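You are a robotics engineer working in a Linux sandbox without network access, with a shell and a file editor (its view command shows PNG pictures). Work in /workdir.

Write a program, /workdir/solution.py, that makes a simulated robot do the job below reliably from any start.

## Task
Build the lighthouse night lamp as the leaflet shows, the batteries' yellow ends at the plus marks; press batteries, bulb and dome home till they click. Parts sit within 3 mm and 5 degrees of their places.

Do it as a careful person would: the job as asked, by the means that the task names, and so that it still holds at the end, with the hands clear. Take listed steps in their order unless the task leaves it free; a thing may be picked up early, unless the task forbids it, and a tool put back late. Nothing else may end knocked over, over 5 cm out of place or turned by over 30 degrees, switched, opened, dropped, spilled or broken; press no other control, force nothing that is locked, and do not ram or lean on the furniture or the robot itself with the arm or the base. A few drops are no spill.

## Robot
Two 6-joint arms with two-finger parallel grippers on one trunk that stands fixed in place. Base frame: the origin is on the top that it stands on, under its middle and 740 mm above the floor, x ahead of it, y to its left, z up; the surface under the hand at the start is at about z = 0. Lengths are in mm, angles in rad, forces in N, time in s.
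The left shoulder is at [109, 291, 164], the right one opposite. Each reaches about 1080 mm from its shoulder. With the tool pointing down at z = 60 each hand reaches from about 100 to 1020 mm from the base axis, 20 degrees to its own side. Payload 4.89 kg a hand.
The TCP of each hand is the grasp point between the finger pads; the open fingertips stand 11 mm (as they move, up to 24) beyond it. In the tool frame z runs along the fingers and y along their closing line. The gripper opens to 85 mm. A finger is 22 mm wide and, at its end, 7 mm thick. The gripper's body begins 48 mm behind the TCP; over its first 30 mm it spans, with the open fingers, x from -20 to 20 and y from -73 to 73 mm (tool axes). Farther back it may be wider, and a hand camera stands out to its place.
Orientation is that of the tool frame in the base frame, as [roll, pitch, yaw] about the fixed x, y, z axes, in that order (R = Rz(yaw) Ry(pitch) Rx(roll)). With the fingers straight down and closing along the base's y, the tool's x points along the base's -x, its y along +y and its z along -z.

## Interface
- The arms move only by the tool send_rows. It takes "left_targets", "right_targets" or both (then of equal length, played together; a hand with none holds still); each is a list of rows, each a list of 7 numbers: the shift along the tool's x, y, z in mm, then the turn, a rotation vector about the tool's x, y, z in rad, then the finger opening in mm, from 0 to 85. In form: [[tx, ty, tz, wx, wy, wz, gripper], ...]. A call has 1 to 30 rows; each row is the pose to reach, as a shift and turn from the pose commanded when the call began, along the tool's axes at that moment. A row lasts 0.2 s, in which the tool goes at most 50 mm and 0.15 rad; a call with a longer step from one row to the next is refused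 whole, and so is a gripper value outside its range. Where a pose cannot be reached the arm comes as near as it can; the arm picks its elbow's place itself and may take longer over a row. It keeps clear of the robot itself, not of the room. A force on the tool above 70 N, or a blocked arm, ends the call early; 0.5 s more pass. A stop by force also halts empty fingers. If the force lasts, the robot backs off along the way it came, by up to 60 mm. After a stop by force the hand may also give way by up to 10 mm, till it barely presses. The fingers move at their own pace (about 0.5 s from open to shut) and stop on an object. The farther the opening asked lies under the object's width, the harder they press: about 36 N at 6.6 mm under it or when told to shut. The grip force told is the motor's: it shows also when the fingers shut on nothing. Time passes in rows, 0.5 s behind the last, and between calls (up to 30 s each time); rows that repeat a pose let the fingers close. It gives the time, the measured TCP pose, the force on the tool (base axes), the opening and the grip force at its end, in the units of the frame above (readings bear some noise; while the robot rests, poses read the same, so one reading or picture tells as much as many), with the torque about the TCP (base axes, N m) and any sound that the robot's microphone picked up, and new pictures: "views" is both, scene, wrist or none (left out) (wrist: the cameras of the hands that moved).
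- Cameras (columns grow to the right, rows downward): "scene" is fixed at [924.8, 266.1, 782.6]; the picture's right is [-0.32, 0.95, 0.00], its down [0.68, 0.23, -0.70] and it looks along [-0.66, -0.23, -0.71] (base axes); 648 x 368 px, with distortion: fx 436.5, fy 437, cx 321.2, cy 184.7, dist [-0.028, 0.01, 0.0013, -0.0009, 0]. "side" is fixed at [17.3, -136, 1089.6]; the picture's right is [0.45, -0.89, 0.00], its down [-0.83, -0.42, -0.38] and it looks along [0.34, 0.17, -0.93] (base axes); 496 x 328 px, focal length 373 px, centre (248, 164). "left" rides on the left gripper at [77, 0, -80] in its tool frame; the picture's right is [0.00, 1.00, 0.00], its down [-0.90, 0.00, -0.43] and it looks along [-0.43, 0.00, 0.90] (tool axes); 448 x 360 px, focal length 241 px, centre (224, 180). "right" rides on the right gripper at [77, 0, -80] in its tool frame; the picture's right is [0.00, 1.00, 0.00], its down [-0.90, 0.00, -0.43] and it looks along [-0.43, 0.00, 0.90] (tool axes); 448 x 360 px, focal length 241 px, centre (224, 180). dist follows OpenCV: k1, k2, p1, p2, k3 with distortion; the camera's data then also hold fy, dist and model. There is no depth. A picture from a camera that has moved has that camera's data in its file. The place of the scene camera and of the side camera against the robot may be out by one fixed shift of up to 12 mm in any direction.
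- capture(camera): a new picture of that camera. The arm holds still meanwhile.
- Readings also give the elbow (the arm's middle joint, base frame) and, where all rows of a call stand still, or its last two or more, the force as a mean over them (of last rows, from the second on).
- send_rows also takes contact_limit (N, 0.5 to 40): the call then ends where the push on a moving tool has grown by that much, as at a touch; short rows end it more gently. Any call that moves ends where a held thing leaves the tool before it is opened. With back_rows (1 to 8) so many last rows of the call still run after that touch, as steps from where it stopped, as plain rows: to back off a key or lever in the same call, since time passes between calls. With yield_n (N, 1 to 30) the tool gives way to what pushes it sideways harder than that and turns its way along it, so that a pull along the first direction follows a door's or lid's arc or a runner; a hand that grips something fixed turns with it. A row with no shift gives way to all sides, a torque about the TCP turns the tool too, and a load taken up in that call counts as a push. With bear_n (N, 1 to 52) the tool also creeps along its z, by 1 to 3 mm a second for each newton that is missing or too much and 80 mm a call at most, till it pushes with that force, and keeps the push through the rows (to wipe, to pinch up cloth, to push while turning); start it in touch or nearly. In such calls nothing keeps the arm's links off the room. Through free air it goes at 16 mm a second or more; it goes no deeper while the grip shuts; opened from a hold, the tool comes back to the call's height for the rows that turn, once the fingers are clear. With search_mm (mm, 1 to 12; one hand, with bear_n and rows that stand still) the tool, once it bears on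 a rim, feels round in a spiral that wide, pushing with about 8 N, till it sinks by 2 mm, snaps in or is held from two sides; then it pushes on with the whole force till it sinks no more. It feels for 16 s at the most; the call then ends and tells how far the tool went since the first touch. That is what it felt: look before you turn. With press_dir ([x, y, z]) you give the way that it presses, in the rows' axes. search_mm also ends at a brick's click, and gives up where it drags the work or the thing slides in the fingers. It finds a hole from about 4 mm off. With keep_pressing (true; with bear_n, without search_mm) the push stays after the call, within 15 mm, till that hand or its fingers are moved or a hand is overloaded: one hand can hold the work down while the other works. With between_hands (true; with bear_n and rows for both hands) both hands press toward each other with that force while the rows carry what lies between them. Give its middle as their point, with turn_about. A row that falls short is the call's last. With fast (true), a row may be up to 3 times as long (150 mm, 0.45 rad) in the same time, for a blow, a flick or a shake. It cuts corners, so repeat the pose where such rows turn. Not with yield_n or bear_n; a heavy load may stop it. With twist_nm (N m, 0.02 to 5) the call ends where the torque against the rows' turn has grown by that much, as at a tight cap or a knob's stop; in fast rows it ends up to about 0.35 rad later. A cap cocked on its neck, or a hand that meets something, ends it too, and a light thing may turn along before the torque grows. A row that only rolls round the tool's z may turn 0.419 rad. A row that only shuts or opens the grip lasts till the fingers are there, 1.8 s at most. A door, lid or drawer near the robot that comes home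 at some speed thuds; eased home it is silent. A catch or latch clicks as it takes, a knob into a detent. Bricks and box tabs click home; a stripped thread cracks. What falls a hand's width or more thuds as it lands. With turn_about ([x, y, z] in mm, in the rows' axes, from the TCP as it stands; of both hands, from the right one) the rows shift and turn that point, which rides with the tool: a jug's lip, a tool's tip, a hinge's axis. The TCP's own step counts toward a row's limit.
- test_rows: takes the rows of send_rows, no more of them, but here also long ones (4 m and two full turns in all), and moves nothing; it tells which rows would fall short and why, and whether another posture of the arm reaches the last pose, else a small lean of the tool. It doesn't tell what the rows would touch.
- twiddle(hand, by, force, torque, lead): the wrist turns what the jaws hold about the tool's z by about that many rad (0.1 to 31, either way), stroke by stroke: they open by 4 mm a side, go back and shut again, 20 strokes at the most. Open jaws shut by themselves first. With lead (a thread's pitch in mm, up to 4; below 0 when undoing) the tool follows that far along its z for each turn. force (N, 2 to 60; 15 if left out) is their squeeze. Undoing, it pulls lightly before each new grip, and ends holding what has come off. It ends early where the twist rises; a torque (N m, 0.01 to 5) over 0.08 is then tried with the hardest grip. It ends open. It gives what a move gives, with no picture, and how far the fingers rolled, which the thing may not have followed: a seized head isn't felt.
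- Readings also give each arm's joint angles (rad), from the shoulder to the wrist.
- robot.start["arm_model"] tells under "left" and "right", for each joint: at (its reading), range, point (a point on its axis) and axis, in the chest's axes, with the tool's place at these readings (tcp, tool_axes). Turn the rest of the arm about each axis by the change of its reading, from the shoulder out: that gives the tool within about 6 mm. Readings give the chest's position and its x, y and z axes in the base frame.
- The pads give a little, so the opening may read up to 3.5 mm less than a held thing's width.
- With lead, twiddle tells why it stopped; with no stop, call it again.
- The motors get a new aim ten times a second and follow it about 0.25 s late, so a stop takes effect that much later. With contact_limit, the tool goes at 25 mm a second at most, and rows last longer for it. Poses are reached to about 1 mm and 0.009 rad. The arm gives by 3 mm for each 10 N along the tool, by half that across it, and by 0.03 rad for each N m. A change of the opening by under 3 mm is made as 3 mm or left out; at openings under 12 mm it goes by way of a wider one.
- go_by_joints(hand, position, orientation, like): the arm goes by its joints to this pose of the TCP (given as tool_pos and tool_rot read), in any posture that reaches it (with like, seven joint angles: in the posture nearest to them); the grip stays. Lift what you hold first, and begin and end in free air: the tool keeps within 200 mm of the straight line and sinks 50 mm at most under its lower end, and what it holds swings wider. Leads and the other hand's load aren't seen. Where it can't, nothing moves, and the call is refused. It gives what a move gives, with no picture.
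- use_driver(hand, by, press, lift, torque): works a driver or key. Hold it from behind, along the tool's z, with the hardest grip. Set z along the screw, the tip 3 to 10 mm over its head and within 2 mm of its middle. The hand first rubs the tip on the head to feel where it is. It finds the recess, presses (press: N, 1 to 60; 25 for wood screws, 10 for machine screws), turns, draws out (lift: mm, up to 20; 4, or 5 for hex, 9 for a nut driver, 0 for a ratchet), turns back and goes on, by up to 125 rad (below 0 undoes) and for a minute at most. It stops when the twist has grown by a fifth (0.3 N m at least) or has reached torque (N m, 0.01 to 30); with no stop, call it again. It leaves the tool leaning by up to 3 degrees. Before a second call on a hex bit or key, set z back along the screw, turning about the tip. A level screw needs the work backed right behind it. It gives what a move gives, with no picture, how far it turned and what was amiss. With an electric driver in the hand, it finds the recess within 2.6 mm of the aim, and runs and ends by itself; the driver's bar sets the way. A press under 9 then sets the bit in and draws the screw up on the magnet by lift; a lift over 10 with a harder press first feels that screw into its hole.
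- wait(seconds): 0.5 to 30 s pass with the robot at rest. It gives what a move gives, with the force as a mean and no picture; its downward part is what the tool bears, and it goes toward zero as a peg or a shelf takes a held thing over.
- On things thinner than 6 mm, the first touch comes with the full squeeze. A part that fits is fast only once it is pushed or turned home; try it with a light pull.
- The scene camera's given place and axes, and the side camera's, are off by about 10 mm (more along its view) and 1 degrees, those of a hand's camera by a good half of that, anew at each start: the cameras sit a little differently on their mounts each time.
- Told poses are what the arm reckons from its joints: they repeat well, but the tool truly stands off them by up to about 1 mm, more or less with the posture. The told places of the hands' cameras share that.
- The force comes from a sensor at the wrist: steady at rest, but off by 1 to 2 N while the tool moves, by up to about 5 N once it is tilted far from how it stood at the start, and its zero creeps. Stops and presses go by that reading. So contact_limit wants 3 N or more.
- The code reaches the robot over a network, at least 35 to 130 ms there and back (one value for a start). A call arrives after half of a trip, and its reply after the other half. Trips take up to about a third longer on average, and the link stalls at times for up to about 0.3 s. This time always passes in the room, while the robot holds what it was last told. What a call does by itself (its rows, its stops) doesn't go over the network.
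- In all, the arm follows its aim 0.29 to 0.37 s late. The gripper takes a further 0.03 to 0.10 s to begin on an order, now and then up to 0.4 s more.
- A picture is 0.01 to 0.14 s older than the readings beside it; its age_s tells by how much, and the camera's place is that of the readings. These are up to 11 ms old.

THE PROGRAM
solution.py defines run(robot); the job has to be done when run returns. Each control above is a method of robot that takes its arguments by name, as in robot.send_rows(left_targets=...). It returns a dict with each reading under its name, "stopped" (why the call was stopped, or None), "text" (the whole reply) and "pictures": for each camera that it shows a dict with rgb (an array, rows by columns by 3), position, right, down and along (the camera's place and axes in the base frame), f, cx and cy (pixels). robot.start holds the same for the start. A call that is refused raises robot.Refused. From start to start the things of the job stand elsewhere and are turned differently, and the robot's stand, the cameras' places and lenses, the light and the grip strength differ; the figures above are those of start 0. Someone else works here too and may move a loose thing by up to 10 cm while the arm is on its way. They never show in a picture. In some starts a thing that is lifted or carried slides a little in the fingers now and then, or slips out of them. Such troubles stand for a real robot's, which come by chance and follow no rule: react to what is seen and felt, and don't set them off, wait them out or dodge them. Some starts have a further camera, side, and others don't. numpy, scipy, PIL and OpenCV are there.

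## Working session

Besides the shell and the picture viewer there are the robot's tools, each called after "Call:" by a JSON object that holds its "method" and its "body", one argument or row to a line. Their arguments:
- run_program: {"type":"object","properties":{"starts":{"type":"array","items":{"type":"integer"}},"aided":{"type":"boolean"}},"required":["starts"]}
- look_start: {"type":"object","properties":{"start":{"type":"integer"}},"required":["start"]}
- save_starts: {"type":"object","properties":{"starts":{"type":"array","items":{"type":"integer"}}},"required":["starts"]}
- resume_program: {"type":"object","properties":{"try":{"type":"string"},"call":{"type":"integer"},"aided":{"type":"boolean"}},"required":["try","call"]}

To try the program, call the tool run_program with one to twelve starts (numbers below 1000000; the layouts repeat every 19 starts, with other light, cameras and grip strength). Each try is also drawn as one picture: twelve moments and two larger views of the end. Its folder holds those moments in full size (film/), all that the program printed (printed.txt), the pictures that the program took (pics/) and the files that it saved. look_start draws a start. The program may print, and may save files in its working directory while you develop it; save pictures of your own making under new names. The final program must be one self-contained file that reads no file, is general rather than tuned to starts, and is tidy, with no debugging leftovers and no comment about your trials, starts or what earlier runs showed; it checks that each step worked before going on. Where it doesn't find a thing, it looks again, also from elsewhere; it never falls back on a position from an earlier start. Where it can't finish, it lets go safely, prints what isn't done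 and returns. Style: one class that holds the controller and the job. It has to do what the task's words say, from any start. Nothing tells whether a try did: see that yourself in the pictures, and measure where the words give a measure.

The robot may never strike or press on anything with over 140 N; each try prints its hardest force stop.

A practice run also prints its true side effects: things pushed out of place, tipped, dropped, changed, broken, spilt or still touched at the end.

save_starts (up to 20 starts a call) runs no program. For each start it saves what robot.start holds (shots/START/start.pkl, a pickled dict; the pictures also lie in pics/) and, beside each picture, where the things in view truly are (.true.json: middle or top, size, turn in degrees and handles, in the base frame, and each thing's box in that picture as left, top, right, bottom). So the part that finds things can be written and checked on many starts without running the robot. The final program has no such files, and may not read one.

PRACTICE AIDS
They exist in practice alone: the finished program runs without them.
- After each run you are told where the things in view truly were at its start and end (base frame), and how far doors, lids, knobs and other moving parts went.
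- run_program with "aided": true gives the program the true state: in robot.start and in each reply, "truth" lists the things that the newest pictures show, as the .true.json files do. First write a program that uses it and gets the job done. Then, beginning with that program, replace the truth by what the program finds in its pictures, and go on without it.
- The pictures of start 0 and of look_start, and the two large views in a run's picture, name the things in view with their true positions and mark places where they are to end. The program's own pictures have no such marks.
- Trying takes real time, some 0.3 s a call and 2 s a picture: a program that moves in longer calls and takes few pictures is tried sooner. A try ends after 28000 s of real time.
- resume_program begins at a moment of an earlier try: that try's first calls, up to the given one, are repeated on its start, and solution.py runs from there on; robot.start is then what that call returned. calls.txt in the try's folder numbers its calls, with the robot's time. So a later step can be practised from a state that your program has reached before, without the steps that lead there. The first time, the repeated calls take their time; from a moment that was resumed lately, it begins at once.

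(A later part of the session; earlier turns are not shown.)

View /workdir/v/a.png

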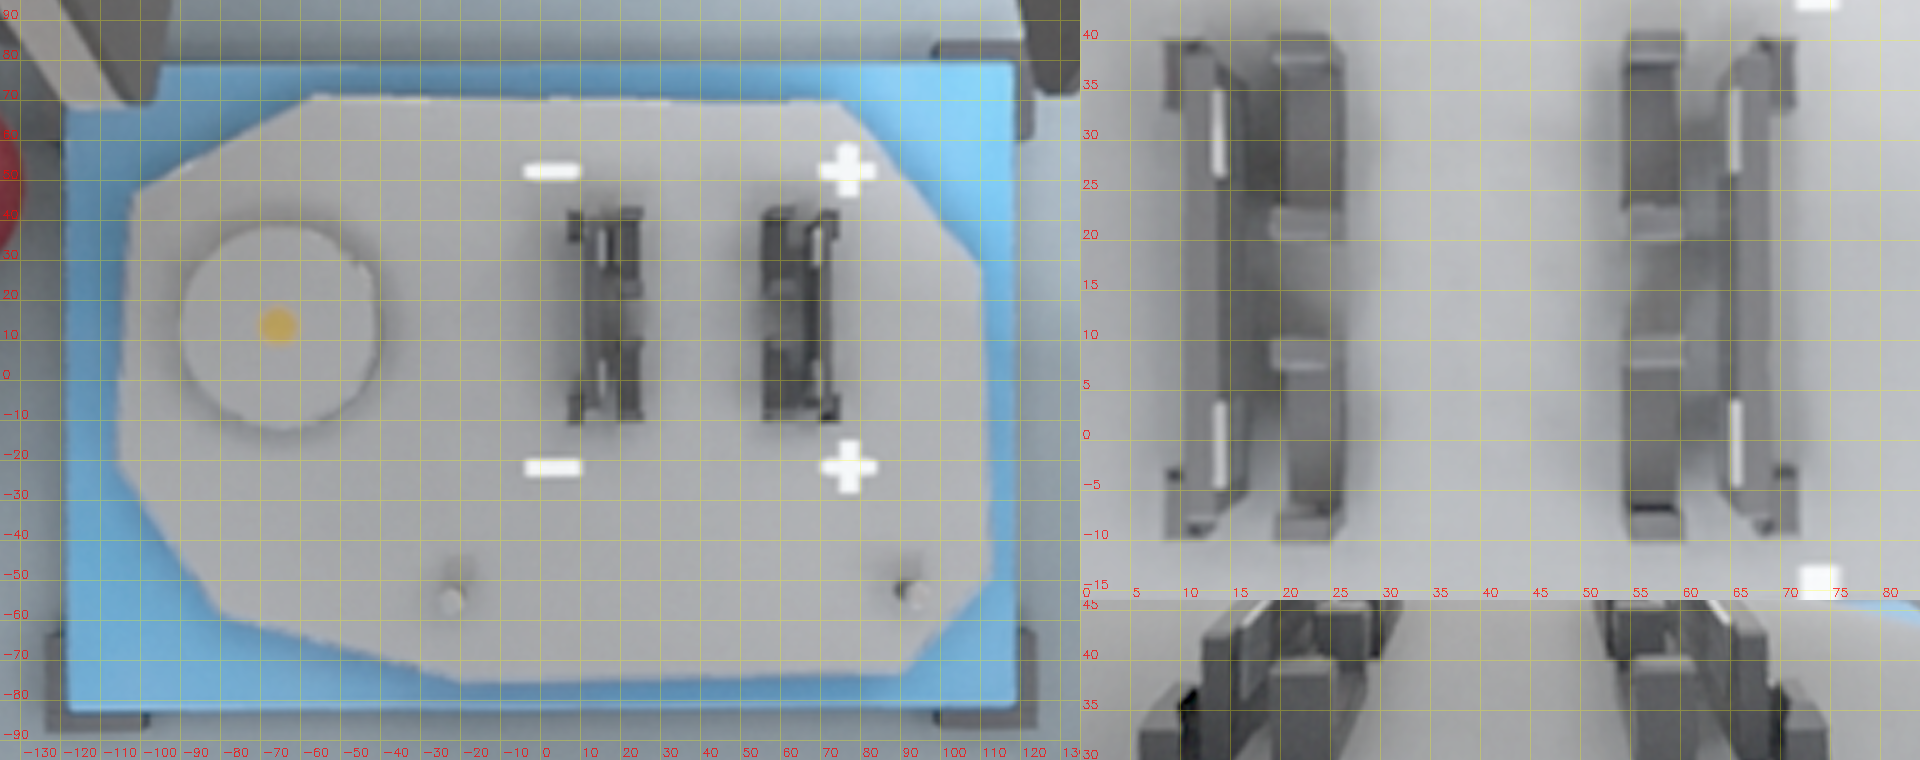

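```bash
cd /workdir && ls -la . src t v | head -120 && cat src/10_geometry.py src/20_robot.py src/60_motion.py
```

```text
.:
total 92
drwxr-xr-x  9 agent agent  4096 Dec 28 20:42 .
drwxr-xr-x 22 root  root   4096 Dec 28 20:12 ..
-rw-r--r--  1 agent agent  2512 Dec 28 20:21 cal0.py
-rw-r--r--  1 agent agent   325 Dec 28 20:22 cal_s0.pkl
-rw-r--r--  1 agent agent  1395 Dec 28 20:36 explore.py
-rw-r--r--  1 agent agent  1313 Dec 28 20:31 kin0.py
-rw-r--r--  1 agent agent  2430 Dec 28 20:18 lib0.py
-rw-r--r--  1 agent agent   213 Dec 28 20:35 mk0.py
drwxr-xr-x  2 agent agent  4096 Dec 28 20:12 pics
-rw-r--r--  1 agent agent   770 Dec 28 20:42 rect.py
drwxr-xr-x  9 agent agent  4096 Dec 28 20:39 runs
-rw-r--r--  1 agent agent   536 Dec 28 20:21 sheet.py
drwxr-xr-x 21 agent agent  4096 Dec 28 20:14 shots
-rw-r--r--  1 agent agent 19746 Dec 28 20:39 solution.py
drwxr-xr-x  2 agent agent  4096 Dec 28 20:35 src
drwxr-xr-x  3 agent agent  4096 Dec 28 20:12 start0
drwxr-xr-x  2 agent agent  4096 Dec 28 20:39 t
-rw-r--r--  1 agent agent   425 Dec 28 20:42 tmp.py
drwxr-xr-x  2 agent agent  4096 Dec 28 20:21 v

src:
total 28
drwxr-xr-x 2 agent agent 4096 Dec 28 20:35 .
drwxr-xr-x 9 agent agent 4096 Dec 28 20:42 ..
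-rw-r--r-- 1 agent agent 4015 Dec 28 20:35 10_geometry.py
-rw-r--r-- 1 agent agent 7907 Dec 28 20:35 20_robot.py
-rw-r--r-- 1 agent agent 5236 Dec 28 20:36 60_motion.py

t:
total 16
drwxr-xr-x 2 agent agent 4096 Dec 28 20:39 .
drwxr-xr-x 9 agent agent 4096 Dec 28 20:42 ..
-rw-r--r-- 1 agent agent 1443 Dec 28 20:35 e1.py
-rw-r--r-- 1 agent agent 1200 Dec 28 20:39 e2.py

v:
total 28320
drwxr-xr-x 2 agent agent    4096 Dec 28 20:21 .
drwxr-xr-x 9 agent agent    4096 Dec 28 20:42 ..
-rw-r--r-- 1 agent agent 1247428 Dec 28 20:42 a.png
-rw-r--r-- 1 agent agent 1566278 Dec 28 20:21 b.png
-rw-r--r-- 1 agent agent 3002303 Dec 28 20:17 leaf0.png
-rw-r--r-- 1 agent agent 2936808 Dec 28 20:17 leaf1.png
-rw-r--r-- 1 agent agent 2662797 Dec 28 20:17 leaf2.png
-rw-r--r-- 1 agent agent 2456653 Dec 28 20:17 leaf3.png
-rw-r--r-- 1 agent agent 2291791 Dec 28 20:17 leaf4.png
-rw-r--r-- 1 agent agent 3488287 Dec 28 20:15 m1.png
-rw-r--r-- 1 agent agent 3474533 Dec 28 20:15 m2.png
-rw-r--r-- 1 agent agent 1599080 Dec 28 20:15 s0_scene.png
-rw-r--r-- 1 agent agent 1246023 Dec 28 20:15 s0_side.png
-rw-r--r-- 1 agent agent 1658157 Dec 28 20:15 s5_scene.png
-rw-r--r-- 1 agent agent 1336815 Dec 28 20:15 s5_side.png
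"""Builds the lighthouse night lamp with two arms and their hand cameras.

Lengths are in mm, angles in rad and forces in N. A pose is a 4 x 4 matrix.
"""
import itertools
from types import SimpleNamespace as Record

import cv2
import numpy as np
from scipy.optimize import least_squares
from scipy.spatial.distance import cdist
from scipy.spatial.transform import Rotation

# ---------------------------------------------------------------------------- poses

X, Y, Z = np.eye(3)
DEG = np.pi / 180


def pose(rotation=np.eye(3), place=(0, 0, 0)):
    result = np.eye(4)
    result[:3, :3], result[:3, 3] = rotation, place
    return result


def shift(x, y, z):
    return pose(place=(x, y, z))


def turn(vector):
    return pose(Rotation.from_rotvec(vector).as_matrix())


def inverse(frame):
    return pose(frame[:3, :3].T, -frame[:3, :3].T @ frame[:3, 3])


def carry(frame, points):
    return np.asarray(points, float) @ frame[:3, :3].T + frame[:3, 3]


def unit(vector):
    return vector / (np.linalg.norm(vector, axis=-1, keepdims=True) + 1e-12)


def angle_between(a, b):
    return float(np.arccos(np.clip(unit(a) @ unit(b), -1, 1)))


def turn_between(a, b):
    """The rotation vector that leads from pose a to pose b, in a's axes."""
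    return Rotation.from_matrix(a[:3, :3].T @ b[:3, :3]).as_rotvec()


def swing(a, b):
    """The least turn that brings direction a onto direction b."""
    axis = np.cross(a, b)
    if np.linalg.norm(axis) < 1e-9:
        axis = np.cross(a, X if abs(a[0]) < 0.9 else Y)
    return turn(unit(axis) * angle_between(a, b))


def heading(angle):
    return np.array([np.cos(angle), np.sin(angle), 0.0])


def yaw_of(frame):
    return float(np.arctan2(frame[1, 0] - frame[0, 1], frame[0, 0] + frame[1, 1]))


def wrap(angle, period=2 * np.pi):
    return (angle + period / 2) % period - period / 2


def glide(a, b, step=4.0):
    """Poses along the straight way from a to b, both included."""
    spin, way = turn_between(a, b), b[:3, 3] - a[:3, 3]
    count = int(max(np.linalg.norm(way) / step, np.linalg.norm(spin) * 330 / step)) + 2
    return [pose((a @ turn(spin * s))[:3, :3], a[:3, 3] + way * s) for s in np.linspace(0, 1, count)]


# ---------------------------------------------------------------------------- solids


def block(low, high):
    low, high = np.array(low, float), np.array(high, float)
    return Record(frame=pose(place=(low + high) / 2), half=(high - low) / 2, round=False)


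def drum(radius, low, high, x=0.0, y=0.0):
    return Record(frame=shift(x, y, (low + high) / 2), half=np.array([radius, radius, (high - low) / 2]), round=True)


def placed(frame, solids):
    return [Record(frame=frame @ s.frame, half=s.half, round=s.round) for s in solids]


def distance_to(solid, points):
    local = np.abs((points - solid.frame[:3, 3]) @ solid.frame[:3, :3])
    if solid.round:
        over = np.stack([np.hypot(local[..., 0], local[..., 1]), local[..., 2]], -1) - solid.half[1:]
    else:
        over = local - solid.half
    return np.sqrt((np.maximum(over, 0) ** 2).sum(-1)) + np.minimum(over.max(-1), 0)


def beads(a, b, count, radius):
    """A string of balls (x, y, z, radius) from a to b."""
    return np.column_stack([np.linspace(a, b, count), np.full(count, float(radius))])


def skin(solids, spacing=7.0):
    """Points spread over the solids' surfaces, as balls without a radius."""
    found = []
    for solid in solids:
        axes = [np.linspace(-h, h, int(2 * h / spacing) + 2) for h in solid.half]
        if solid.round:
            around = np.linspace(0, 2 * np.pi, int(7 * solid.half[0] / spacing) + 6, endpoint=False)
            local = np.array([solid.half[0] * heading(a) + z * Z for a in around for z in axes[2]])
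        else:
            local = np.array(list(itertools.product(*axes)))
            local = local[np.isclose(np.abs(local), solid.half).sum(1) >= 2]
        found.append(carry(solid.frame, local))
    points = np.vstack(found)
    return np.column_stack([points, np.zeros(len(points))])


# ---------------------------------------------------------------------------- the robot

SIDES = ("left", "right")
OTHER = {"left": "right", "right": "left"}
MIRROR = {"left": np.array([1.0, -1.0, 1.0]), "right": np.ones(3)}
SHOULDER = np.array([60.0, -420.0, 164.0])
UPPER_ARM, FOREARM, WRIST, OFFSET, TOOL = 425.0, 392.0, 100.0, 134.0, 242.0
JOINT_LOW = np.array([-2.8, -1.55, 0.22, -1.05, 0.4, -2.92])
JOINT_HIGH = np.array([2.8, 1.85, 2.75, 4.65, 2.74, 2.92])
PARKED = np.array([1.35, -0.3, 1.1, 0.8, np.pi / 2, 0.8])
OPEN = 85.0
PAD_LENGTH, PAD_HALF_WIDTH = 37.5, 11.0
LENS = pose(np.array([[0, -0.9034, -0.4289], [1, 0, 0], [0, -0.4289, 0.9034]]), (77, 0, -80))

# Each link is a string of balls between two stations of the arm: (from, to, count, radius).
LINKS = ((0, 1, 5, 61), (2, 3, 12, 52), (4, 5, 5, 60), (5, 6, 13, 44), (7, 8, 6, 43), (9, 10, 5, 43), (11, 12, 5, 42))
LINK_OF = np.repeat(np.arange(len(LINKS)), [link[2] for link in LINKS])
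ARM_RADII = np.array([float(LINKS[k][3]) for k in LINK_OF])
MAST = np.vstack([beads((0, 0, 10), (0, 0, 50), 3, 54), beads((-95, 0, 95), (62, 0, 95), 9, 30),
                  beads((0, 0, 100), (-175, 0, 790), 30, 27), beads((-170, 0, 830), (-90, 0, 830), 3, 80)])
COLUMN = {side: placed(pose(place=SHOULDER * MIRROR[side] * [1, 1, 0]), [drum(76, 0, 35), drum(66, 35, 75), drum(61, 75, 235)])
          for side in SIDES}


def arm_at(side, joints):
    """The tool's poses and the centres of the arm's balls, for rows of six joint angles."""
    pan, lift, elbow, wrist, lean, roll = np.atleast_2d(joints).T[..., None]
    ahead, aside = np.cos(pan) * X + np.sin(pan) * Y, np.cos(pan) * Y - np.sin(pan) * X

    def tipped(angle):
        return ahead * np.sin(angle) + Z * np.cos(angle)

    pitch = lift + elbow - wrist
    forward = tipped(pitch + np.pi / 2)
    knee = SHOULDER + UPPER_ARM * tipped(lift)
    end = knee + FOREARM * tipped(lift + elbow)
    centre = end + OFFSET * aside + WRIST * forward
    along = aside * np.cos(lean) - tipped(pitch) * np.sin(lean)
    across = -forward * np.cos(roll) - np.cross(along, forward) * np.sin(roll)
    stations = [SHOULDER + 30 * aside, SHOULDER + 150 * aside, SHOULDER + 138 * aside, knee + 138 * aside,
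                knee + 150 * aside, knee + 7 * aside, end + 7 * aside, end - 10 * aside, end + OFFSET * aside,
                end + OFFSET * aside - 20 * forward, centre, centre - 20 * along, centre + 105 * along]
    balls = np.concatenate([np.linspace(stations[a], stations[b], n, axis=1) for a, b, n, _ in LINKS], 1)
    flip = MIRROR[side]
    tools = np.tile(np.eye(4), (len(pan), 1, 1))
    tools[:, :3] = np.stack([across * flip, np.cross(along * flip, across * flip), along * flip,
                             (centre + TOOL * along) * flip], -1)
    return tools, balls * flip


def joints_for(side, tool):
    """The joint angles that reach a pose with the elbow up, or None."""
    across, _, along, place = tool[:3].T * MIRROR[side]
    centre = place - TOOL * along - SHOULDER
    spread = np.hypot(centre[0], centre[1])
    if spread < OFFSET + 35:
        return None
    pan = np.arctan2(centre[1], centre[0]) - np.arcsin(OFFSET / spread)
    ahead, aside = heading(pan), heading(pan + np.pi / 2)
    pitch = np.arctan2(-along @ ahead, -along[2])
    forward = ahead * np.cos(pitch) - Z * np.sin(pitch)
    end = centre - WRIST * forward
    bend = ((end @ ahead) ** 2 + end[2] ** 2 - UPPER_ARM ** 2 - FOREARM ** 2) / (2 * UPPER_ARM * FOREARM)
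    if abs(bend) >= 1:
        return None
    elbow = np.arccos(bend)
    lift = np.arctan2(end @ ahead, end[2]) - np.arctan2(FOREARM * np.sin(elbow), UPPER_ARM + FOREARM * bend)
    roll = np.arctan2(across @ np.cross(forward, along), -across @ forward)
    joints = np.array([pan, lift, elbow, lift + elbow - pitch, np.arccos(np.clip(along @ aside, -1, 1)), roll])
    return joints if np.all(joints >= JOINT_LOW) and np.all(joints <= JOINT_HIGH) else None


def fingertip(opening):
    """How far the fingertips stand beyond the TCP; they advance as they shut."""
    return 11 + 0.925 * (np.sqrt(57.15 ** 2 - (opening / 2 - 4.9) ** 2) - 43.04)


def hand_balls(opening):
    """The gripper with its camera as balls in the tool frame."""
    tip, y = fingertip(opening), opening / 2
    joint = (0, 56 + opening / 9, -59 - 0.31 * opening)
    finger = [beads((-9, y + d, tip - 2), (9, y + d, tip - 2), 4, 2) for d in (2, 5)]
    finger += [beads((x, y + 6, tip - 11), (x, y + 6, tip - 35), 4, 6) for x in (-6, 0, 6)]
    finger += [beads((x, y + 9, tip - 45), (x, 13, -75), 5, 8) for x in (-11, 11)]
    finger += [beads((x, y + 17, tip - 46), (x, y + 25, tip - 49), 2, 9) for x in (-5, 5)]
    finger = np.vstack(finger + [beads((0, y + 25, tip - 58), joint, 4, 11)])
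    body = [beads((0, -20, -68), (0, 20, -68), 3, 20), beads((0, -26, -90), (0, 26, -90), 2, 22),
            beads((0, 0, -122), (0, 0, -140), 2, 42), beads((-45, -12, -96), (-45, 12, -96), 2, 21),
            beads((79, -8, -97), (79, 8, -97), 2, 21), beads((45, 0, -115), (60, 0, -108), 2, 12)]
    return np.vstack([finger, finger * [1, -1, 1, 1]] + body)


def clearance(side, joints, balls, scene):
    """For each row of joint angles, the least gap between arm or hand and anything else."""
    tools, arm = arm_at(side, joints)
    hand = np.einsum("nij,kj->nki", tools[:, :3, :3], balls[:, :3]) + tools[:, None, :3, 3]
    points, radii = np.concatenate([arm, hand], 1), np.concatenate([ARM_RADII, balls[:, 3]])
    link = np.concatenate([LINK_OF, np.full(len(balls), len(LINKS))])
    gap = (points[..., 2] - radii).min(1)
    free = link >= 3
    for solid in COLUMN[side]:
        gap = np.minimum(gap, (distance_to(solid, points[:, free]) - radii[free]).min(1))
    for inner, outer in ((link <= 1, link >= 5), (link == 3, link == len(LINKS))):
        apart = np.linalg.norm(points[:, inner, None] - points[:, None, outer], axis=-1)
        gap = np.minimum(gap, (apart - radii[inner, None] - radii[outer]).min((1, 2)))
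    flat = points.reshape(-1, 3)
    apart = (cdist(flat, scene.balls[:, :3]) - scene.balls[:, 3]).min(1).reshape(points.shape[:2])
    gap = np.minimum(gap, (apart - radii).min(1))
    reach = cdist(flat, [s.frame[:3, 3] for s in scene.solids]) - np.tile(radii, len(points))[:, None]
    for solid, nearest in zip(scene.solids, reach.min(0)):
        if nearest - np.linalg.norm(solid.half) < 40:
            gap = np.minimum(gap, (distance_to(solid, points) - radii).min(1))
    return gap


def between(a, b, step=0.02):
    """Joint angles along the straight way from a to b, both included."""
    weight = np.array([1, 1, 1, 0.5, 0.5, 0.25])
    return np.linspace(a, b, int(np.abs((b - a) * weight).max() / step) + 2)


def grow_path(start, goal, passable):
    """A way between two postures by random trees from both ends, or None."""
    rng = np.random.default_rng(len(start))
    low = np.maximum(np.minimum(start, goal) - 0.7, JOINT_LOW)
    high = np.minimum(np.maximum(start, goal) + 0.7, JOINT_HIGH)
    trees = [[[start]], [[goal]]]
    for count in range(400):
        aim = rng.uniform(low, high)
        growing, waiting = trees[count % 2], trees[1 - count % 2]
        branch = min(growing, key=lambda b: np.linalg.norm(b[-1] - aim))
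        node = branch[-1] + unit(aim - branch[-1]) * rng.uniform(0.1, 0.6)
        if not passable(branch[-1], node):
            continue
        growing.append(branch + [node])
        facing = min(waiting, key=lambda b: np.linalg.norm(b[-1] - node))
        if passable(node, facing[-1]):
            path = growing[-1] + facing[::-1]
            path = path[::-1] if count % 2 else path
            short = [0]
            while short[-1] < len(path) - 1:
                k = short[-1]
                short.append(next(j for j in range(len(path) - 1, k, -1) if j == k + 1 or passable(path[k], path[j])))
            return [path[k] for k in short]
    return None

    # ------------------------------------------------------------------------ moving

    def tool(self, side):
        angles = Rotation.from_euler("xyz", self.reading[side + "_tool_rot"])
        return pose(angles.as_matrix(), self.reading[side + "_tool_pos"])

    def joints(self, side):
        return np.delete(self.reading[side + "_joint angles"], 2)

    def width(self, side):
        return self.reading[side + "_gripper_width"]

    def send(self, side, poses, opening=None, **options):
        """Plays poses of the base frame as the rows of one call."""
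        if opening is not None:
            self.opening[side] = float(np.clip(opening, 0, OPEN))
        now = self.tool(side)
        rows = [[*carry(inverse(now), p[:3, 3]).tolist(), *turn_between(now, p).tolist(), self.opening[side]]
                for p in poses]
        self.reading = self.robot.send_rows(**{side + "_targets": rows}, **options)
        return self.reading["stopped"]

    def play(self, side, poses, stride=42.0, **options):
        """Follows a fine string of poses in rows as long as allowed; gives the reason if it was stopped."""
        rows, last = [], self.tool(side)
        for here, then in zip(poses, list(poses[1:]) + [None]):
            if then is None or np.linalg.norm(then[:3, 3] - last[:3, 3]) > stride \
                    or np.linalg.norm(turn_between(last, then)) > 0.13:
                rows.append(here)
                last = here
        for first in range(0, len(rows), 22):
            batch = rows[first:first + 22]
            stopped = self.send(side, batch, **options)
            if stopped:
                return stopped
            miss = inverse(self.tool(side)) @ batch[-1]
            if np.linalg.norm(miss[:3, 3]) > 7 or np.trace(miss[:3, :3]) < 1 + 2 * np.cos(0.02):
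                return "fell short"
        return None

    def line(self, side, goal, stride=25.0, **options):
        return self.play(side, glide(self.tool(side), goal, min(stride / 3, 4.0))[1:], stride, **options)

    def trim(self, side, goal):
        """Takes out what a move has left of its error."""
        for _ in range(3):
            now = self.tool(side)
            if np.linalg.norm(now[:3, 3] - goal[:3, 3]) < 0.45:
                break
            self.send(side, [pose(now[:3, :3], goal[:3, 3])])

    def set_fingers(self, side, opening):
        self.send(side, [self.tool(side)] * 2, opening)

    def body_balls(self, side):
        """The whole of one arm as balls in the base frame."""
        tools, arm = arm_at(side, self.joints(side))
        hand = self.hand(side)
        return np.vstack([np.column_stack([arm[0], ARM_RADII]), np.column_stack([carry(tools[0], hand[:, :3]), hand[:, 3]])])

    def scene(self, side, without=(), parked=True):
        """What one arm must keep clear of, with the other arm where it parks or where it is."""
        other = OTHER[side]
        if parked:
            tools, arm = arm_at(other, PARKED)
            hand = beads(carry(tools[0], (0, 0, -120)), tools[0][:3, 3], 3, 100)
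            balls = np.vstack([np.column_stack([arm[0], ARM_RADII]), hand])
        else:
            balls = self.body_balls(other)
        return Record(solids=COLUMN[other] + self.obstacles(without), balls=np.vstack([MAST, balls]))

    def route(self, side, goal, scene):
        """Postures that lead to the goal posture with room to spare, or None."""
        start, balls = self.joints(side), self.hand(side)
        room = min(14.0, clearance(side, [start, goal], balls, scene).min() - 1.5)

        def passable(a, b):
            way = between(a, b)
            return all(clearance(side, way[k::4], balls, scene).min() >= room for k in (2, 0, 1, 3) if len(way) > k)

        if passable(start, goal):
            return [start, goal]
        ends = arm_at(side, [start, goal])[0]
        for height in (130, 190, 260, 340, 430):
            for back in (0, 70):
                vias = []
                for end in ends:
                    place = (end @ shift(0, 0, -back))[:3, 3]
                    vias.append(joints_for(side, pose(end[:3, :3], (place[0], place[1], max(place[2], height)))))
                for chosen in (vias[:1], vias[1:], vias):
                    path = [start, *chosen, goal]
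                    if all(q is not None for q in chosen) and all(passable(a, b) for a, b in zip(path, path[1:])):
                        return path
        return grow_path(start, goal, passable)

    def travel(self, side, goal):
        """Takes an arm to a posture through free air; tells whether it got there."""
        if goal is not PARKED:
            self.park(OTHER[side])
        path = self.route(side, goal, self.scene(side, parked=False))
        if path is None:
            return False
        for a, b in zip(path, path[1:]):
            if np.abs(a - b).max() > 0.004 and self.play(side, arm_at(side, between(a, b, 0.005))[0][1:]):
                return False
        return np.abs(self.joints(side) - goal).max() < 0.04

    def park(self, side):
        if np.abs(self.joints(side) - PARKED).max() > 0.04 and not any(self.travel(side, PARKED) for _ in range(3)):
            raise RuntimeError(f"the {side} arm cannot get out of the way")
```

```bash
cd /workdir && cat explore.py mk0.py sheet.py cal0.py rect.py; cat shots/0/pics/000_scene.true.json | head -80; head -60 /tmp/all.txt
```

```text
import pickle
class Ex:
    def __init__(self, robot):
        self.robot=robot; self.reading=robot.start; self.opening={s:OPEN for s in SIDES}; self.log=[]; self.things={}
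    def hand(self,side): return hand_balls(self.width(side))
    def obstacles(self,without=()):
        y=self.y0
        out=[block((195,y-390,0),(475,y+390,9)),block((250,y-125,0),(420,y+125,45))]
        out+=placed(shift(500,y,0)@turn(Y*27*DEG),[block((0,-230,0),(150,230,300))])
        for k,(c,r,h) in self.things.items():
            if k not in without: out.append(drum(r,0,h,c[0],c[1]))
        return out
    def cap(self,side,name):
        self.send(side,[self.tool(side)],views='wrist')
        self.log.append(dict(name=name,cam=side,pic=self.reading['pictures'][side],read={k:v for k,v in self.reading.items() if k!='pictures'}))
    def view(self,side,name,t,d,az,el):
        a=-(np.cos(el*DEG)*heading(az*DEG)+np.sin(el*DEG)*Z); r=heading((az-90)*DEG)
        T=pose(np.column_stack([r,np.cross(a,r),a]),np.array(t)-d*a)@inverse(LENS)
        q=joints_for(side,T)
        if q is None or clearance(side,q,self.hand(side),self.scene(side))[0]<8: return False
        ok=self.travel(side,q); print(name,side,az,el,ok,self.reading['stopped'],(np.round(self.joints(side),2),np.round(q,2),self.reading['text'].split('chest axes')[1][50:]) if not ok else '')
        self.cap(side,name); return True
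#MOTION
import sys
s=open('src/10_geometry.py').read()+open('src/20_robot.py').read()+open('explore.py').read().replace('#MOTION',open('src/60_motion.py').read())+open(sys.argv[1]).read()
open('solution.py','w').write(s)
import pickle,cv2,numpy as np,sys
def sheet(ims,out,cols=4,k=1.0):
    ims=[cv2.resize(i,None,fx=k,fy=k,interpolation=cv2.INTER_CUBIC) if k!=1 else i for i in ims]
    while len(ims)%cols: ims.append(np.zeros_like(ims[0]))
    cv2.imwrite(out,np.vstack([np.hstack(ims[i:i+cols]) for i in range(0,len(ims),cols)]))
def bgr(e,rot=True,gamma=1):
    im=cv2.cvtColor(np.ascontiguousarray(e['pic']['rgb']),cv2.COLOR_RGB2BGR)
    if gamma!=1: im=(255*(im/255.)**gamma).astype(np.uint8)
    return cv2.rotate(im,cv2.ROTATE_180) if rot else im
import pickle,cv2,numpy as np
from scipy.spatial.transform import Rotation as Rot
from scipy.optimize import least_squares
from sheet import *
def camR(p): 
    M=np.column_stack([p['right'],p['down'],p['along']]); u,s,vt=np.linalg.svd(M); return u@vt
def proj(p,X,x=np.zeros(8)):
    R=camR(p); c=p['position']+R@x[:3]; R=R@Rot.from_rotvec(x[3:6]).as_matrix()
    q=(np.asarray(X,float)-c)@R
    n=q[...,:2]/q[...,2:]
    n=n*(1+x[7]*(n**2).sum(-1,keepdims=True))
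    return n*p['f']*(1+x[6])+[p['cx']-.5,p['cy']-.5]
if __name__=='__main__':
  L=pickle.load(open('runs/004_start0/log.pkl','rb'))
  M0=np.array([[385,-72,29],[313,-72,29],[385,2,29],[313,2,29],[347,80,35.]])
  M0=np.array([[385,-68,29],[309,-68,29],[385,8,29],[309,8,29],[347,82,35.]])
  obs=[]
  for i,e in enumerate(L):
    if e['name'] not in('cal','clips'): continue
    im=e['pic']['rgb'].astype(float); uv=proj(e['pic'],M0)
    g=im.min(2); gold=(im[...,0]+im[...,1])/2-im[...,2]
    for k,(u,v) in enumerate(uv):
        d=np.linalg.norm(M0[k]-e['pic']['position']); r=int(241*20/d)
        u,v=int(u),int(v)
        if u<r or v<r or u>447-r or v>359-r: continue
        w=(g if k<4 else gold)[v-r:v+r+1,u-r:u+r+1]; w=cv2.GaussianBlur(w,(0,0),.6)
        bg=np.median(w); hi=np.percentile(w,99)
        if hi-bg<35: continue
        n,lab,st,ce=cv2.connectedComponentsWithStats((w>(bg+hi)/2).astype(np.uint8))
        c=[j for j in range(1,n) if st[j,0]>0 and st[j,1]>0 and st[j,0]+st[j,2]<2*r+1 and st[j,1]+st[j,3]<2*r+1 and st[j,4]>10]
        if not c: continue
        j=max(c,key=lambda j:st[j,4])
        m=cv2.dilate((lab==j).astype(np.uint8),np.ones((3,3)))
        ww=np.clip((w-bg)/(hi-bg)*1.6-.3,0,1)*m; yy,xx=np.mgrid[:2*r+1,:2*r+1]
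        obs.append((i,k,u-r+(ww*xx).sum()/ww.sum(),v-r+(ww*yy).sum()/ww.sum()))
  out={}
  for h in ('right','left'):
   for free in (0,1):
    O=[o for o in obs if L[o[0]]['cam']==h]
    def res(x):
        M=x[8:].reshape(5,3)
        return np.concatenate([proj(L[i]['pic'],M[k],x[:8])-[u,v] for i,k,u,v in O]+[x[6:8]*(1e-3 if free else 1e5)])
    s=least_squares(res,np.r_[np.zeros(8),M0.ravel()],loss='soft_l1',f_scale=.5)
    r=s.fun[:-2].reshape(-1,2); print(h,len(O),np.round(s.x[:8],4),'med',np.median(np.linalg.norm(r,axis=1)))
    print(np.round(s.x[8:].reshape(5,3),2).tolist())
    if not free: out[h]=s.x[:8]
    if free:
      for i in sorted({o[0] for o in O}): print(i,[np.round(r[j],1).tolist() for j,o in enumerate(O) if o[0]==i])
  pickle.dump(out,open('cal_s0.pkl','wb'))
from cal0 import *
def rect(e,c,o,ex,ey,xr,yr,res,grid,gamma=.6):
    xs=np.arange(xr[0],xr[1],res); ys=np.arange(yr[1],yr[0],-res)
    X=np.array(o,float)+xs[None,:,None]*np.array(ex,float)+ys[:,None,None]*np.array(ey,float)
    uv=proj(e['pic'],X,c).astype(np.float32)
    im=cv2.remap(bgr(e,False,gamma),uv[...,0],uv[...,1],cv2.INTER_CUBIC); ov=im.copy()
    for k in range(int(np.ceil(xr[0]/grid))*grid,xr[1],grid): u=int(round((k-xr[0])/res)); cv2.line(ov,(u,0),(u,9999),(0,255,255),1); cv2.putText(im,str(k),(u+2,len(ys)-4),0,.4,(0,0,255))
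    for k in range(int(np.ceil(yr[0]/grid))*grid,yr[1],grid): v=int(round((yr[1]-k)/res)); cv2.line(ov,(0,v),(9999,v),(0,255,255),1); cv2.putText(im,str(k),(2,v-2),0,.4,(0,0,255))
    return cv2.addWeighted(im,.72,ov,.28,0)
{"time_s": 0.0, "things": [{"name": "keeper house", "centre": [419.0, -185.0, 29.0], "size": [74.0, 60.0, 40.0], "yaw": 54.0, "tilt": 0, "foot_top_z": [9.0, 49.0], "box": [182, 205, 225, 249]}, {"name": "house roof", "centre": [395.0, -300.0, 32.0], "size": [80.0, 65.0, 46.0], "yaw": -90.0, "tilt": 0, "foot_top_z": [9.0, 55.0], "box": [145, 196, 189, 224]}, {"name": "widest tower ring", "centre": [390.0, 188.0, 27.0], "size": [58.0, 58.0, 36.0], "yaw": 89.0, "tilt": 0, "foot_top_z": [9.0, 45.0], "box": [356, 248, 384, 279]}, {"name": "second widest tower ring", "centre": [483.0, 390.0, 24.0], "size": [54.0, 54.0, 36.0], "yaw": 159.0, "tilt": 15, "foot_top_z": [-3.0, 51.0], "box": [447, 318, 480, 350]}, {"name": "second narrowest tower ring", "centre": [442.0, 295.0, 27.0], "size": [50.0, 50.0, 36.0], "yaw": 36.0, "tilt": 0, "foot_top_z": [9.0, 45.0], "box": [403, 285, 430, 315]}, {"name": "narrowest tower ring", "centre": [320.0, 210.0, 27.0], "size": [46.0, 46.0, 36.0], "yaw": -90.0, "tilt": 0, "foot_top_z": [9.0, 45.0], "box": [377, 229, 399, 253]}, {"name": "lantern gallery", "centre": [485.0, -305.0, 17.0], "size": [56.0, 56.0, 21.0], "yaw": 107.0, "tilt": 19, "foot_top_z": [-5.0, 38.0], "box": [127, 225, 155, 251]}, {"name": "lantern tube", "centre": [87.0, 281.0, 16.0], "size": [33.0, 33.0, 32.0], "yaw": -94.0, "tilt": 0, "foot_top_z": [0.0, 32.0], "box": [429, 170, 444, 188]}, {"name": "poplar tree", "centre": [151.0, -119.0, 28.0], "size": [24.0, 24.0, 56.0], "yaw": 50.0, "tilt": 0, "foot_top_z": [0.0, 56.0], "box": [274, 148, 283, 166]}, {"name":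 "poplar tree", "centre": [149.0, 166.0, 28.0], "size": [24.0, 24.0, 56.0], "yaw": -81.0, "tilt": 0, "foot_top_z": [0.0, 56.0], "box": [382, 173, 391, 191]}, {"name": "lamp battery", "centre": [160.0, -56.0, 7.0], "size": [50.0, 14.0, 14.0], "yaw": 162.0, "tilt": 0, "foot_top_z": [0.0, 14.0], "box": [292, 163, 308, 178]}, {"name": "lamp battery", "centre": [130.0, -160.0, 7.0], "size": [50.0, 14.0, 14.0], "yaw": 2.0, "tilt": 0, "foot_top_z": [0.0, 14.0], "box": [262, 147, 274, 162]}, {"name": "lantern bulb", "centre": [183.0, 390.0, 7.0], "size": [14.0, 14.0, 25.0], "yaw": -90.0, "tilt": 90, "foot_top_z": [0.0, 14.0], "box": [471, 216, 483, 224]}, {"name": "lantern dome", "centre": [125.0, -302.0, 16.0], "size": [39.0, 39.0, 32.0], "yaw": 68.0, "tilt": 0, "foot_top_z": [0.0, 32.0], "box": [215, 135, 229, 148]}, {"name": "lighthouse leaflet", "centre": [600.0, 20.0, 133.0], "size": [420.0, 193.0, 265.0], "yaw": -90.0, "tilt": 0, "foot_top_z": [0.0, 265.0], "box": [90, 243, 376, 376]}, {"name": "lighthouse island base", "centre": [335.0, 20.0, 26.0], "size": [250.0, 170.0, 34.0], "yaw": -90.0, "tilt": 0, "foot_top_z": [9.0, 43.0], "box": [238, 187, 367, 272]}]}== start 0 [534.6, 456.5, 264.7] [542.5, -140.5, 357.4] [-0.1, -0.1, 164.1] ['scene', 'right', 'left', 'side'] [924.8 266.1 782.6] (368, 648, 3) (360, 448, 3) 241.2
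    house roof                   [395.0, -300.0, 32.0] [80.0, 65.0, 46.0] -90.0 0 [9.0, 55.0] 
    keeper house                 [419.0, -185.0, 29.0] [74.0, 60.0, 40.0] 54.0 0 [9.0, 49.0] 
    lamp battery                 [130.0, -160.0, 7.0] [50.0, 14.0, 14.0] 2.0 0 [0.0, 14.0] 
    lamp battery                 [160.0, -56.0, 7.0] [50.0, 14.0, 14.0] 162.0 0 [0.0, 14.0] 
    lantern bulb                 [183.0, 390.0, 7.0] [14.0, 14.0, 25.0] -90.0 90 [0.0, 14.0] 
    lantern dome                 [125.0, -302.0, 16.0] [39.0, 39.0, 32.0] 68.0 0 [0.0, 32.0] 
    lantern gallery              [485.0, -305.0, 17.0] [56.0, 56.0, 21.0] 107.0 19 [-5.0, 38.0] 
    lantern tube                 [87.0, 281.0, 16.0] [33.0, 33.0, 32.0] -94.0 0 [0.0, 32.0] 
    lighthouse island base       [335.0, 20.0, 26.0] [250.0, 170.0, 34.0] -90.0 0 [9.0, 43.0] 
    lighthouse leaflet           [600.0, 20.0, 133.0] [420.0, 193.0, 265.0] -90.0 0 [0.0, 265.0] 
    narrowest tower ring         [320.0, 210.0, 27.0] [46.0, 46.0, 36.0] -90.0 0 [9.0, 45.0] 
    poplar tree                  [149.0, 166.0, 28.0] [24.0, 24.0, 56.0] -81.0 0 [0.0, 56.0] 
    poplar tree                  [151.0, -119.0, 28.0] [24.0, 24.0, 56.0] 50.0 0 [0.0, 56.0] 
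    second narrowest tower ring  [442.0, 295.0, 27.0] [50.0, 50.0, 36.0] 36.0 0 [9.0, 45.0] 
    second widest tower ring     [483.0, 390.0, 24.0] [54.0, 54.0, 36.0] 159.0 15 [-3.0, 51.0] 
    widest tower ring            [390.0, 188.0, 27.0] [58.0, 58.0, 36.0] 89.0 0 [9.0, 45.0] 
== start 1 [644.4, 446.5, 298.2] [547.3, -122.9, 333.5] [-0.1, 0.1, 163.9] ['scene', 'right', 'left', 'side'] [1160.4  154.8 1195.1] (368, 648, 3) (360, 448, 3) 241.2
    house roof                   [400.0, -364.0, 32.0] [80.0, 65.0, 46.0] -95.0 0 [9.0, 55.0] 
    keeper house                 [431.0, -190.0, 29.0] [74.0, 60.0, 40.0] 44.0 0 [9.0, 49.0] 
    lamp battery                 [151.0, -157.0, 7.0] [50.0, 14.0, 14.0] -21.0 0 [0.0, 14.0] 
    lamp battery                 [156.0, -103.0, 7.0] [50.0, 14.0, 14.0] -43.0 0 [0.0, 14.0] 
    lantern bulb                 [230.0, 405.0, 16.0] [14.0, 14.0, 25.0] 68.0 90 [7.0, 25.0] 
    lantern dome                 [181.0, -358.0, 20.0] [39.0, 39.0, 32.0] -52.0 28 [-7.0, 47.0] 
    lantern gallery              [295.0, -365.0, 20.0] [56.0, 56.0, 21.0] 93.0 0 [9.0, 30.0] 
    lantern tube                 [235.0, 310.0, 25.0] [33.0, 33.0, 32.0] -90.0 0 [9.0, 41.0] 
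    lighthouse island base       [335.0, 20.0, 26.0] [250.0, 170.0, 34.0] -90.0 0 [9.0, 43.0] 
    lighthouse leaflet           [597.0, 33.0, 133.0] [420.0, 193.0, 265.0] -91.0 0 [0.0, 265.0] 
    narrowest tower ring         [320.0, 210.0, 27.0] [46.0, 46.0, 36.0] -90.0 0 [9.0, 45.0] 
    poplar tree                  [138.0, 131.0, 28.0] [24.0, 24.0, 56.0] -165.0 0 [0.0, 56.0] 
    poplar tree                  [167.0, 247.0, 12.0] [24.0, 24.0, 56.0] -91.0 90 [-3.0, 26.0] 
    second narrowest tower ring  [487.0, 294.0, 24.0] [50.0, 50.0, 36.0] -77.0 16 [-1.0, 50.0] 
    second widest tower ring     [422.0, 393.0, 27.0] [54.0, 54.0, 36.0] -160.0 0 [9.0, 45.0] 
    widest tower ring            [415.0, 215.0, 27.0] [58.0, 58.0, 36.0] -90.0 0 [9.0, 45.0] 
== start 2 [533.0, 174.2, 256.4] [506.0, -242.0, 254.7] [-0.1, -0.0, 164.0] ['scene', 'right', 'left', 'side'] [ 527.7  987.7 1470.3] (368, 648, 3) (360, 448, 3) 241.2
    house roof                   [395.0, -400.0, 32.0] [80.0, 65.0, 46.0] -90.0 0 [9.0, 55.0] 
    keeper house                 [395.0, -280.0, 29.0] [74.0, 60.0, 40.0] -90.0 0 [9.0, 49.0] 
    lamp battery                 [142.0, -294.0, 7.0] [50.0, 14.0, 14.0] -88.0 31 [-2.0, 17.0] 
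    lamp battery                 [166.0, -213.0, 7.0] [50.0, 14.0, 14.0] -173.0 0 [0.0, 14.0] 
    lantern bulb                 [205.0, 330.0, 7.0] [14.0, 14.0, 25.0] -32.0 90 [0.0, 14.0] 
    lantern dome                 [197.0, -465.0, 25.0] [39.0, 39.0, 32.0] 35.0 0 [9.0, 41.0] 
    lantern gallery              [486.0, -430.0, 17.0] [56.0, 56.0, 21.0] -54.0 18 [-6.0, 39.0] 
    lantern tube                 [114.0, 269.0, 16.0] [33.0, 33.0, 32.0] -50.0 0 [0.0, 32.0] 
    lighthouse island base       [335.0, -80.0, 26.0] [250.0, 170.0, 34.0] -90.0 0 [9.0, 43.0] 
    lighthouse leaflet           [591.0, -70.0, 133.0] [420.0, 193.0, 265.0] -89.0 0 [0.0, 265.0] 
    narrowest tower ring         [320.0, 110.0, 27.0] [46.0, 46.0, 36.0] -90.0 0 [9.0, 45.0] 
    poplar tree                  [131.0, 138.0, 28.0] [24.0, 24.0, 56.0] -7.0 0 [0.0, 56.0] 
    poplar tree                  [161.0, -80.0, 28.0] [24.0, 24.0, 56.0] -8.0 0 [0.0, 56.0] 
    second narrowest tower ring  [437.0, 219.0, 27.0] [50.0, 50.0, 36.0] 3.0 0 [9.0, 45.0] 
    second widest tower ring     [291.0, 309.0, 27.0] [54.0, 54.0, 36.0] -92.0 0 [9.0, 45.0] 
    widest tower ring            [415.0, 115.0, 27.0] [58.0, 58.0, 36.0] -90.0 0 [9.0, 45.0] 
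== start 3 [663.9, 367.2, 293.6] [548.2, -283.1, 258.9] [0.2, -0.0, 164.2] ['scene', 'right', 'left', 'side'] [1065.4  286.8  705.6] (368, 648, 3) (360, 448, 3) 241.2
    house roof                   [417.0, -374.0, 32.0] [80.0, 65.0, 46.0] -67.0 0 [9.0, 55.0] 
    keeper house                 [395.0, -230.0, 29.0] [74.0, 60.0, 40.0] -90.0 0 [9.0, 49.0] 
    lamp battery                 [169.0, -227.0, 7.0] [50.0, 14.0, 14.0] -160.0 0 [0.0, 14.0] 
    lamp battery                 [174.0, -286.0, 12.0] [50.0, 14.0, 14.0] -7.0 12 [0.0, 24.0] 
    lantern bulb                 [158.0, 317.0, 7.0] [14.0, 14.0, 25.0] 134.0 90 [0.0, 14.0] 
    lantern dome                 [196.0, -435.0, 20.0] [39.0, 39.0, 32.0] -14.0 25 [-5.0, 44.0] 
    lantern gallery              [305.0, -355.0, 20.0] [56.0, 56.0, 21.0] -90.0 0 [9.0, 30.0] 
    lantern tube                 [235.0, 260.0, 25.0] [33.0, 33.0, 32.0] -90.0 0 [9.0, 41.0] 
```

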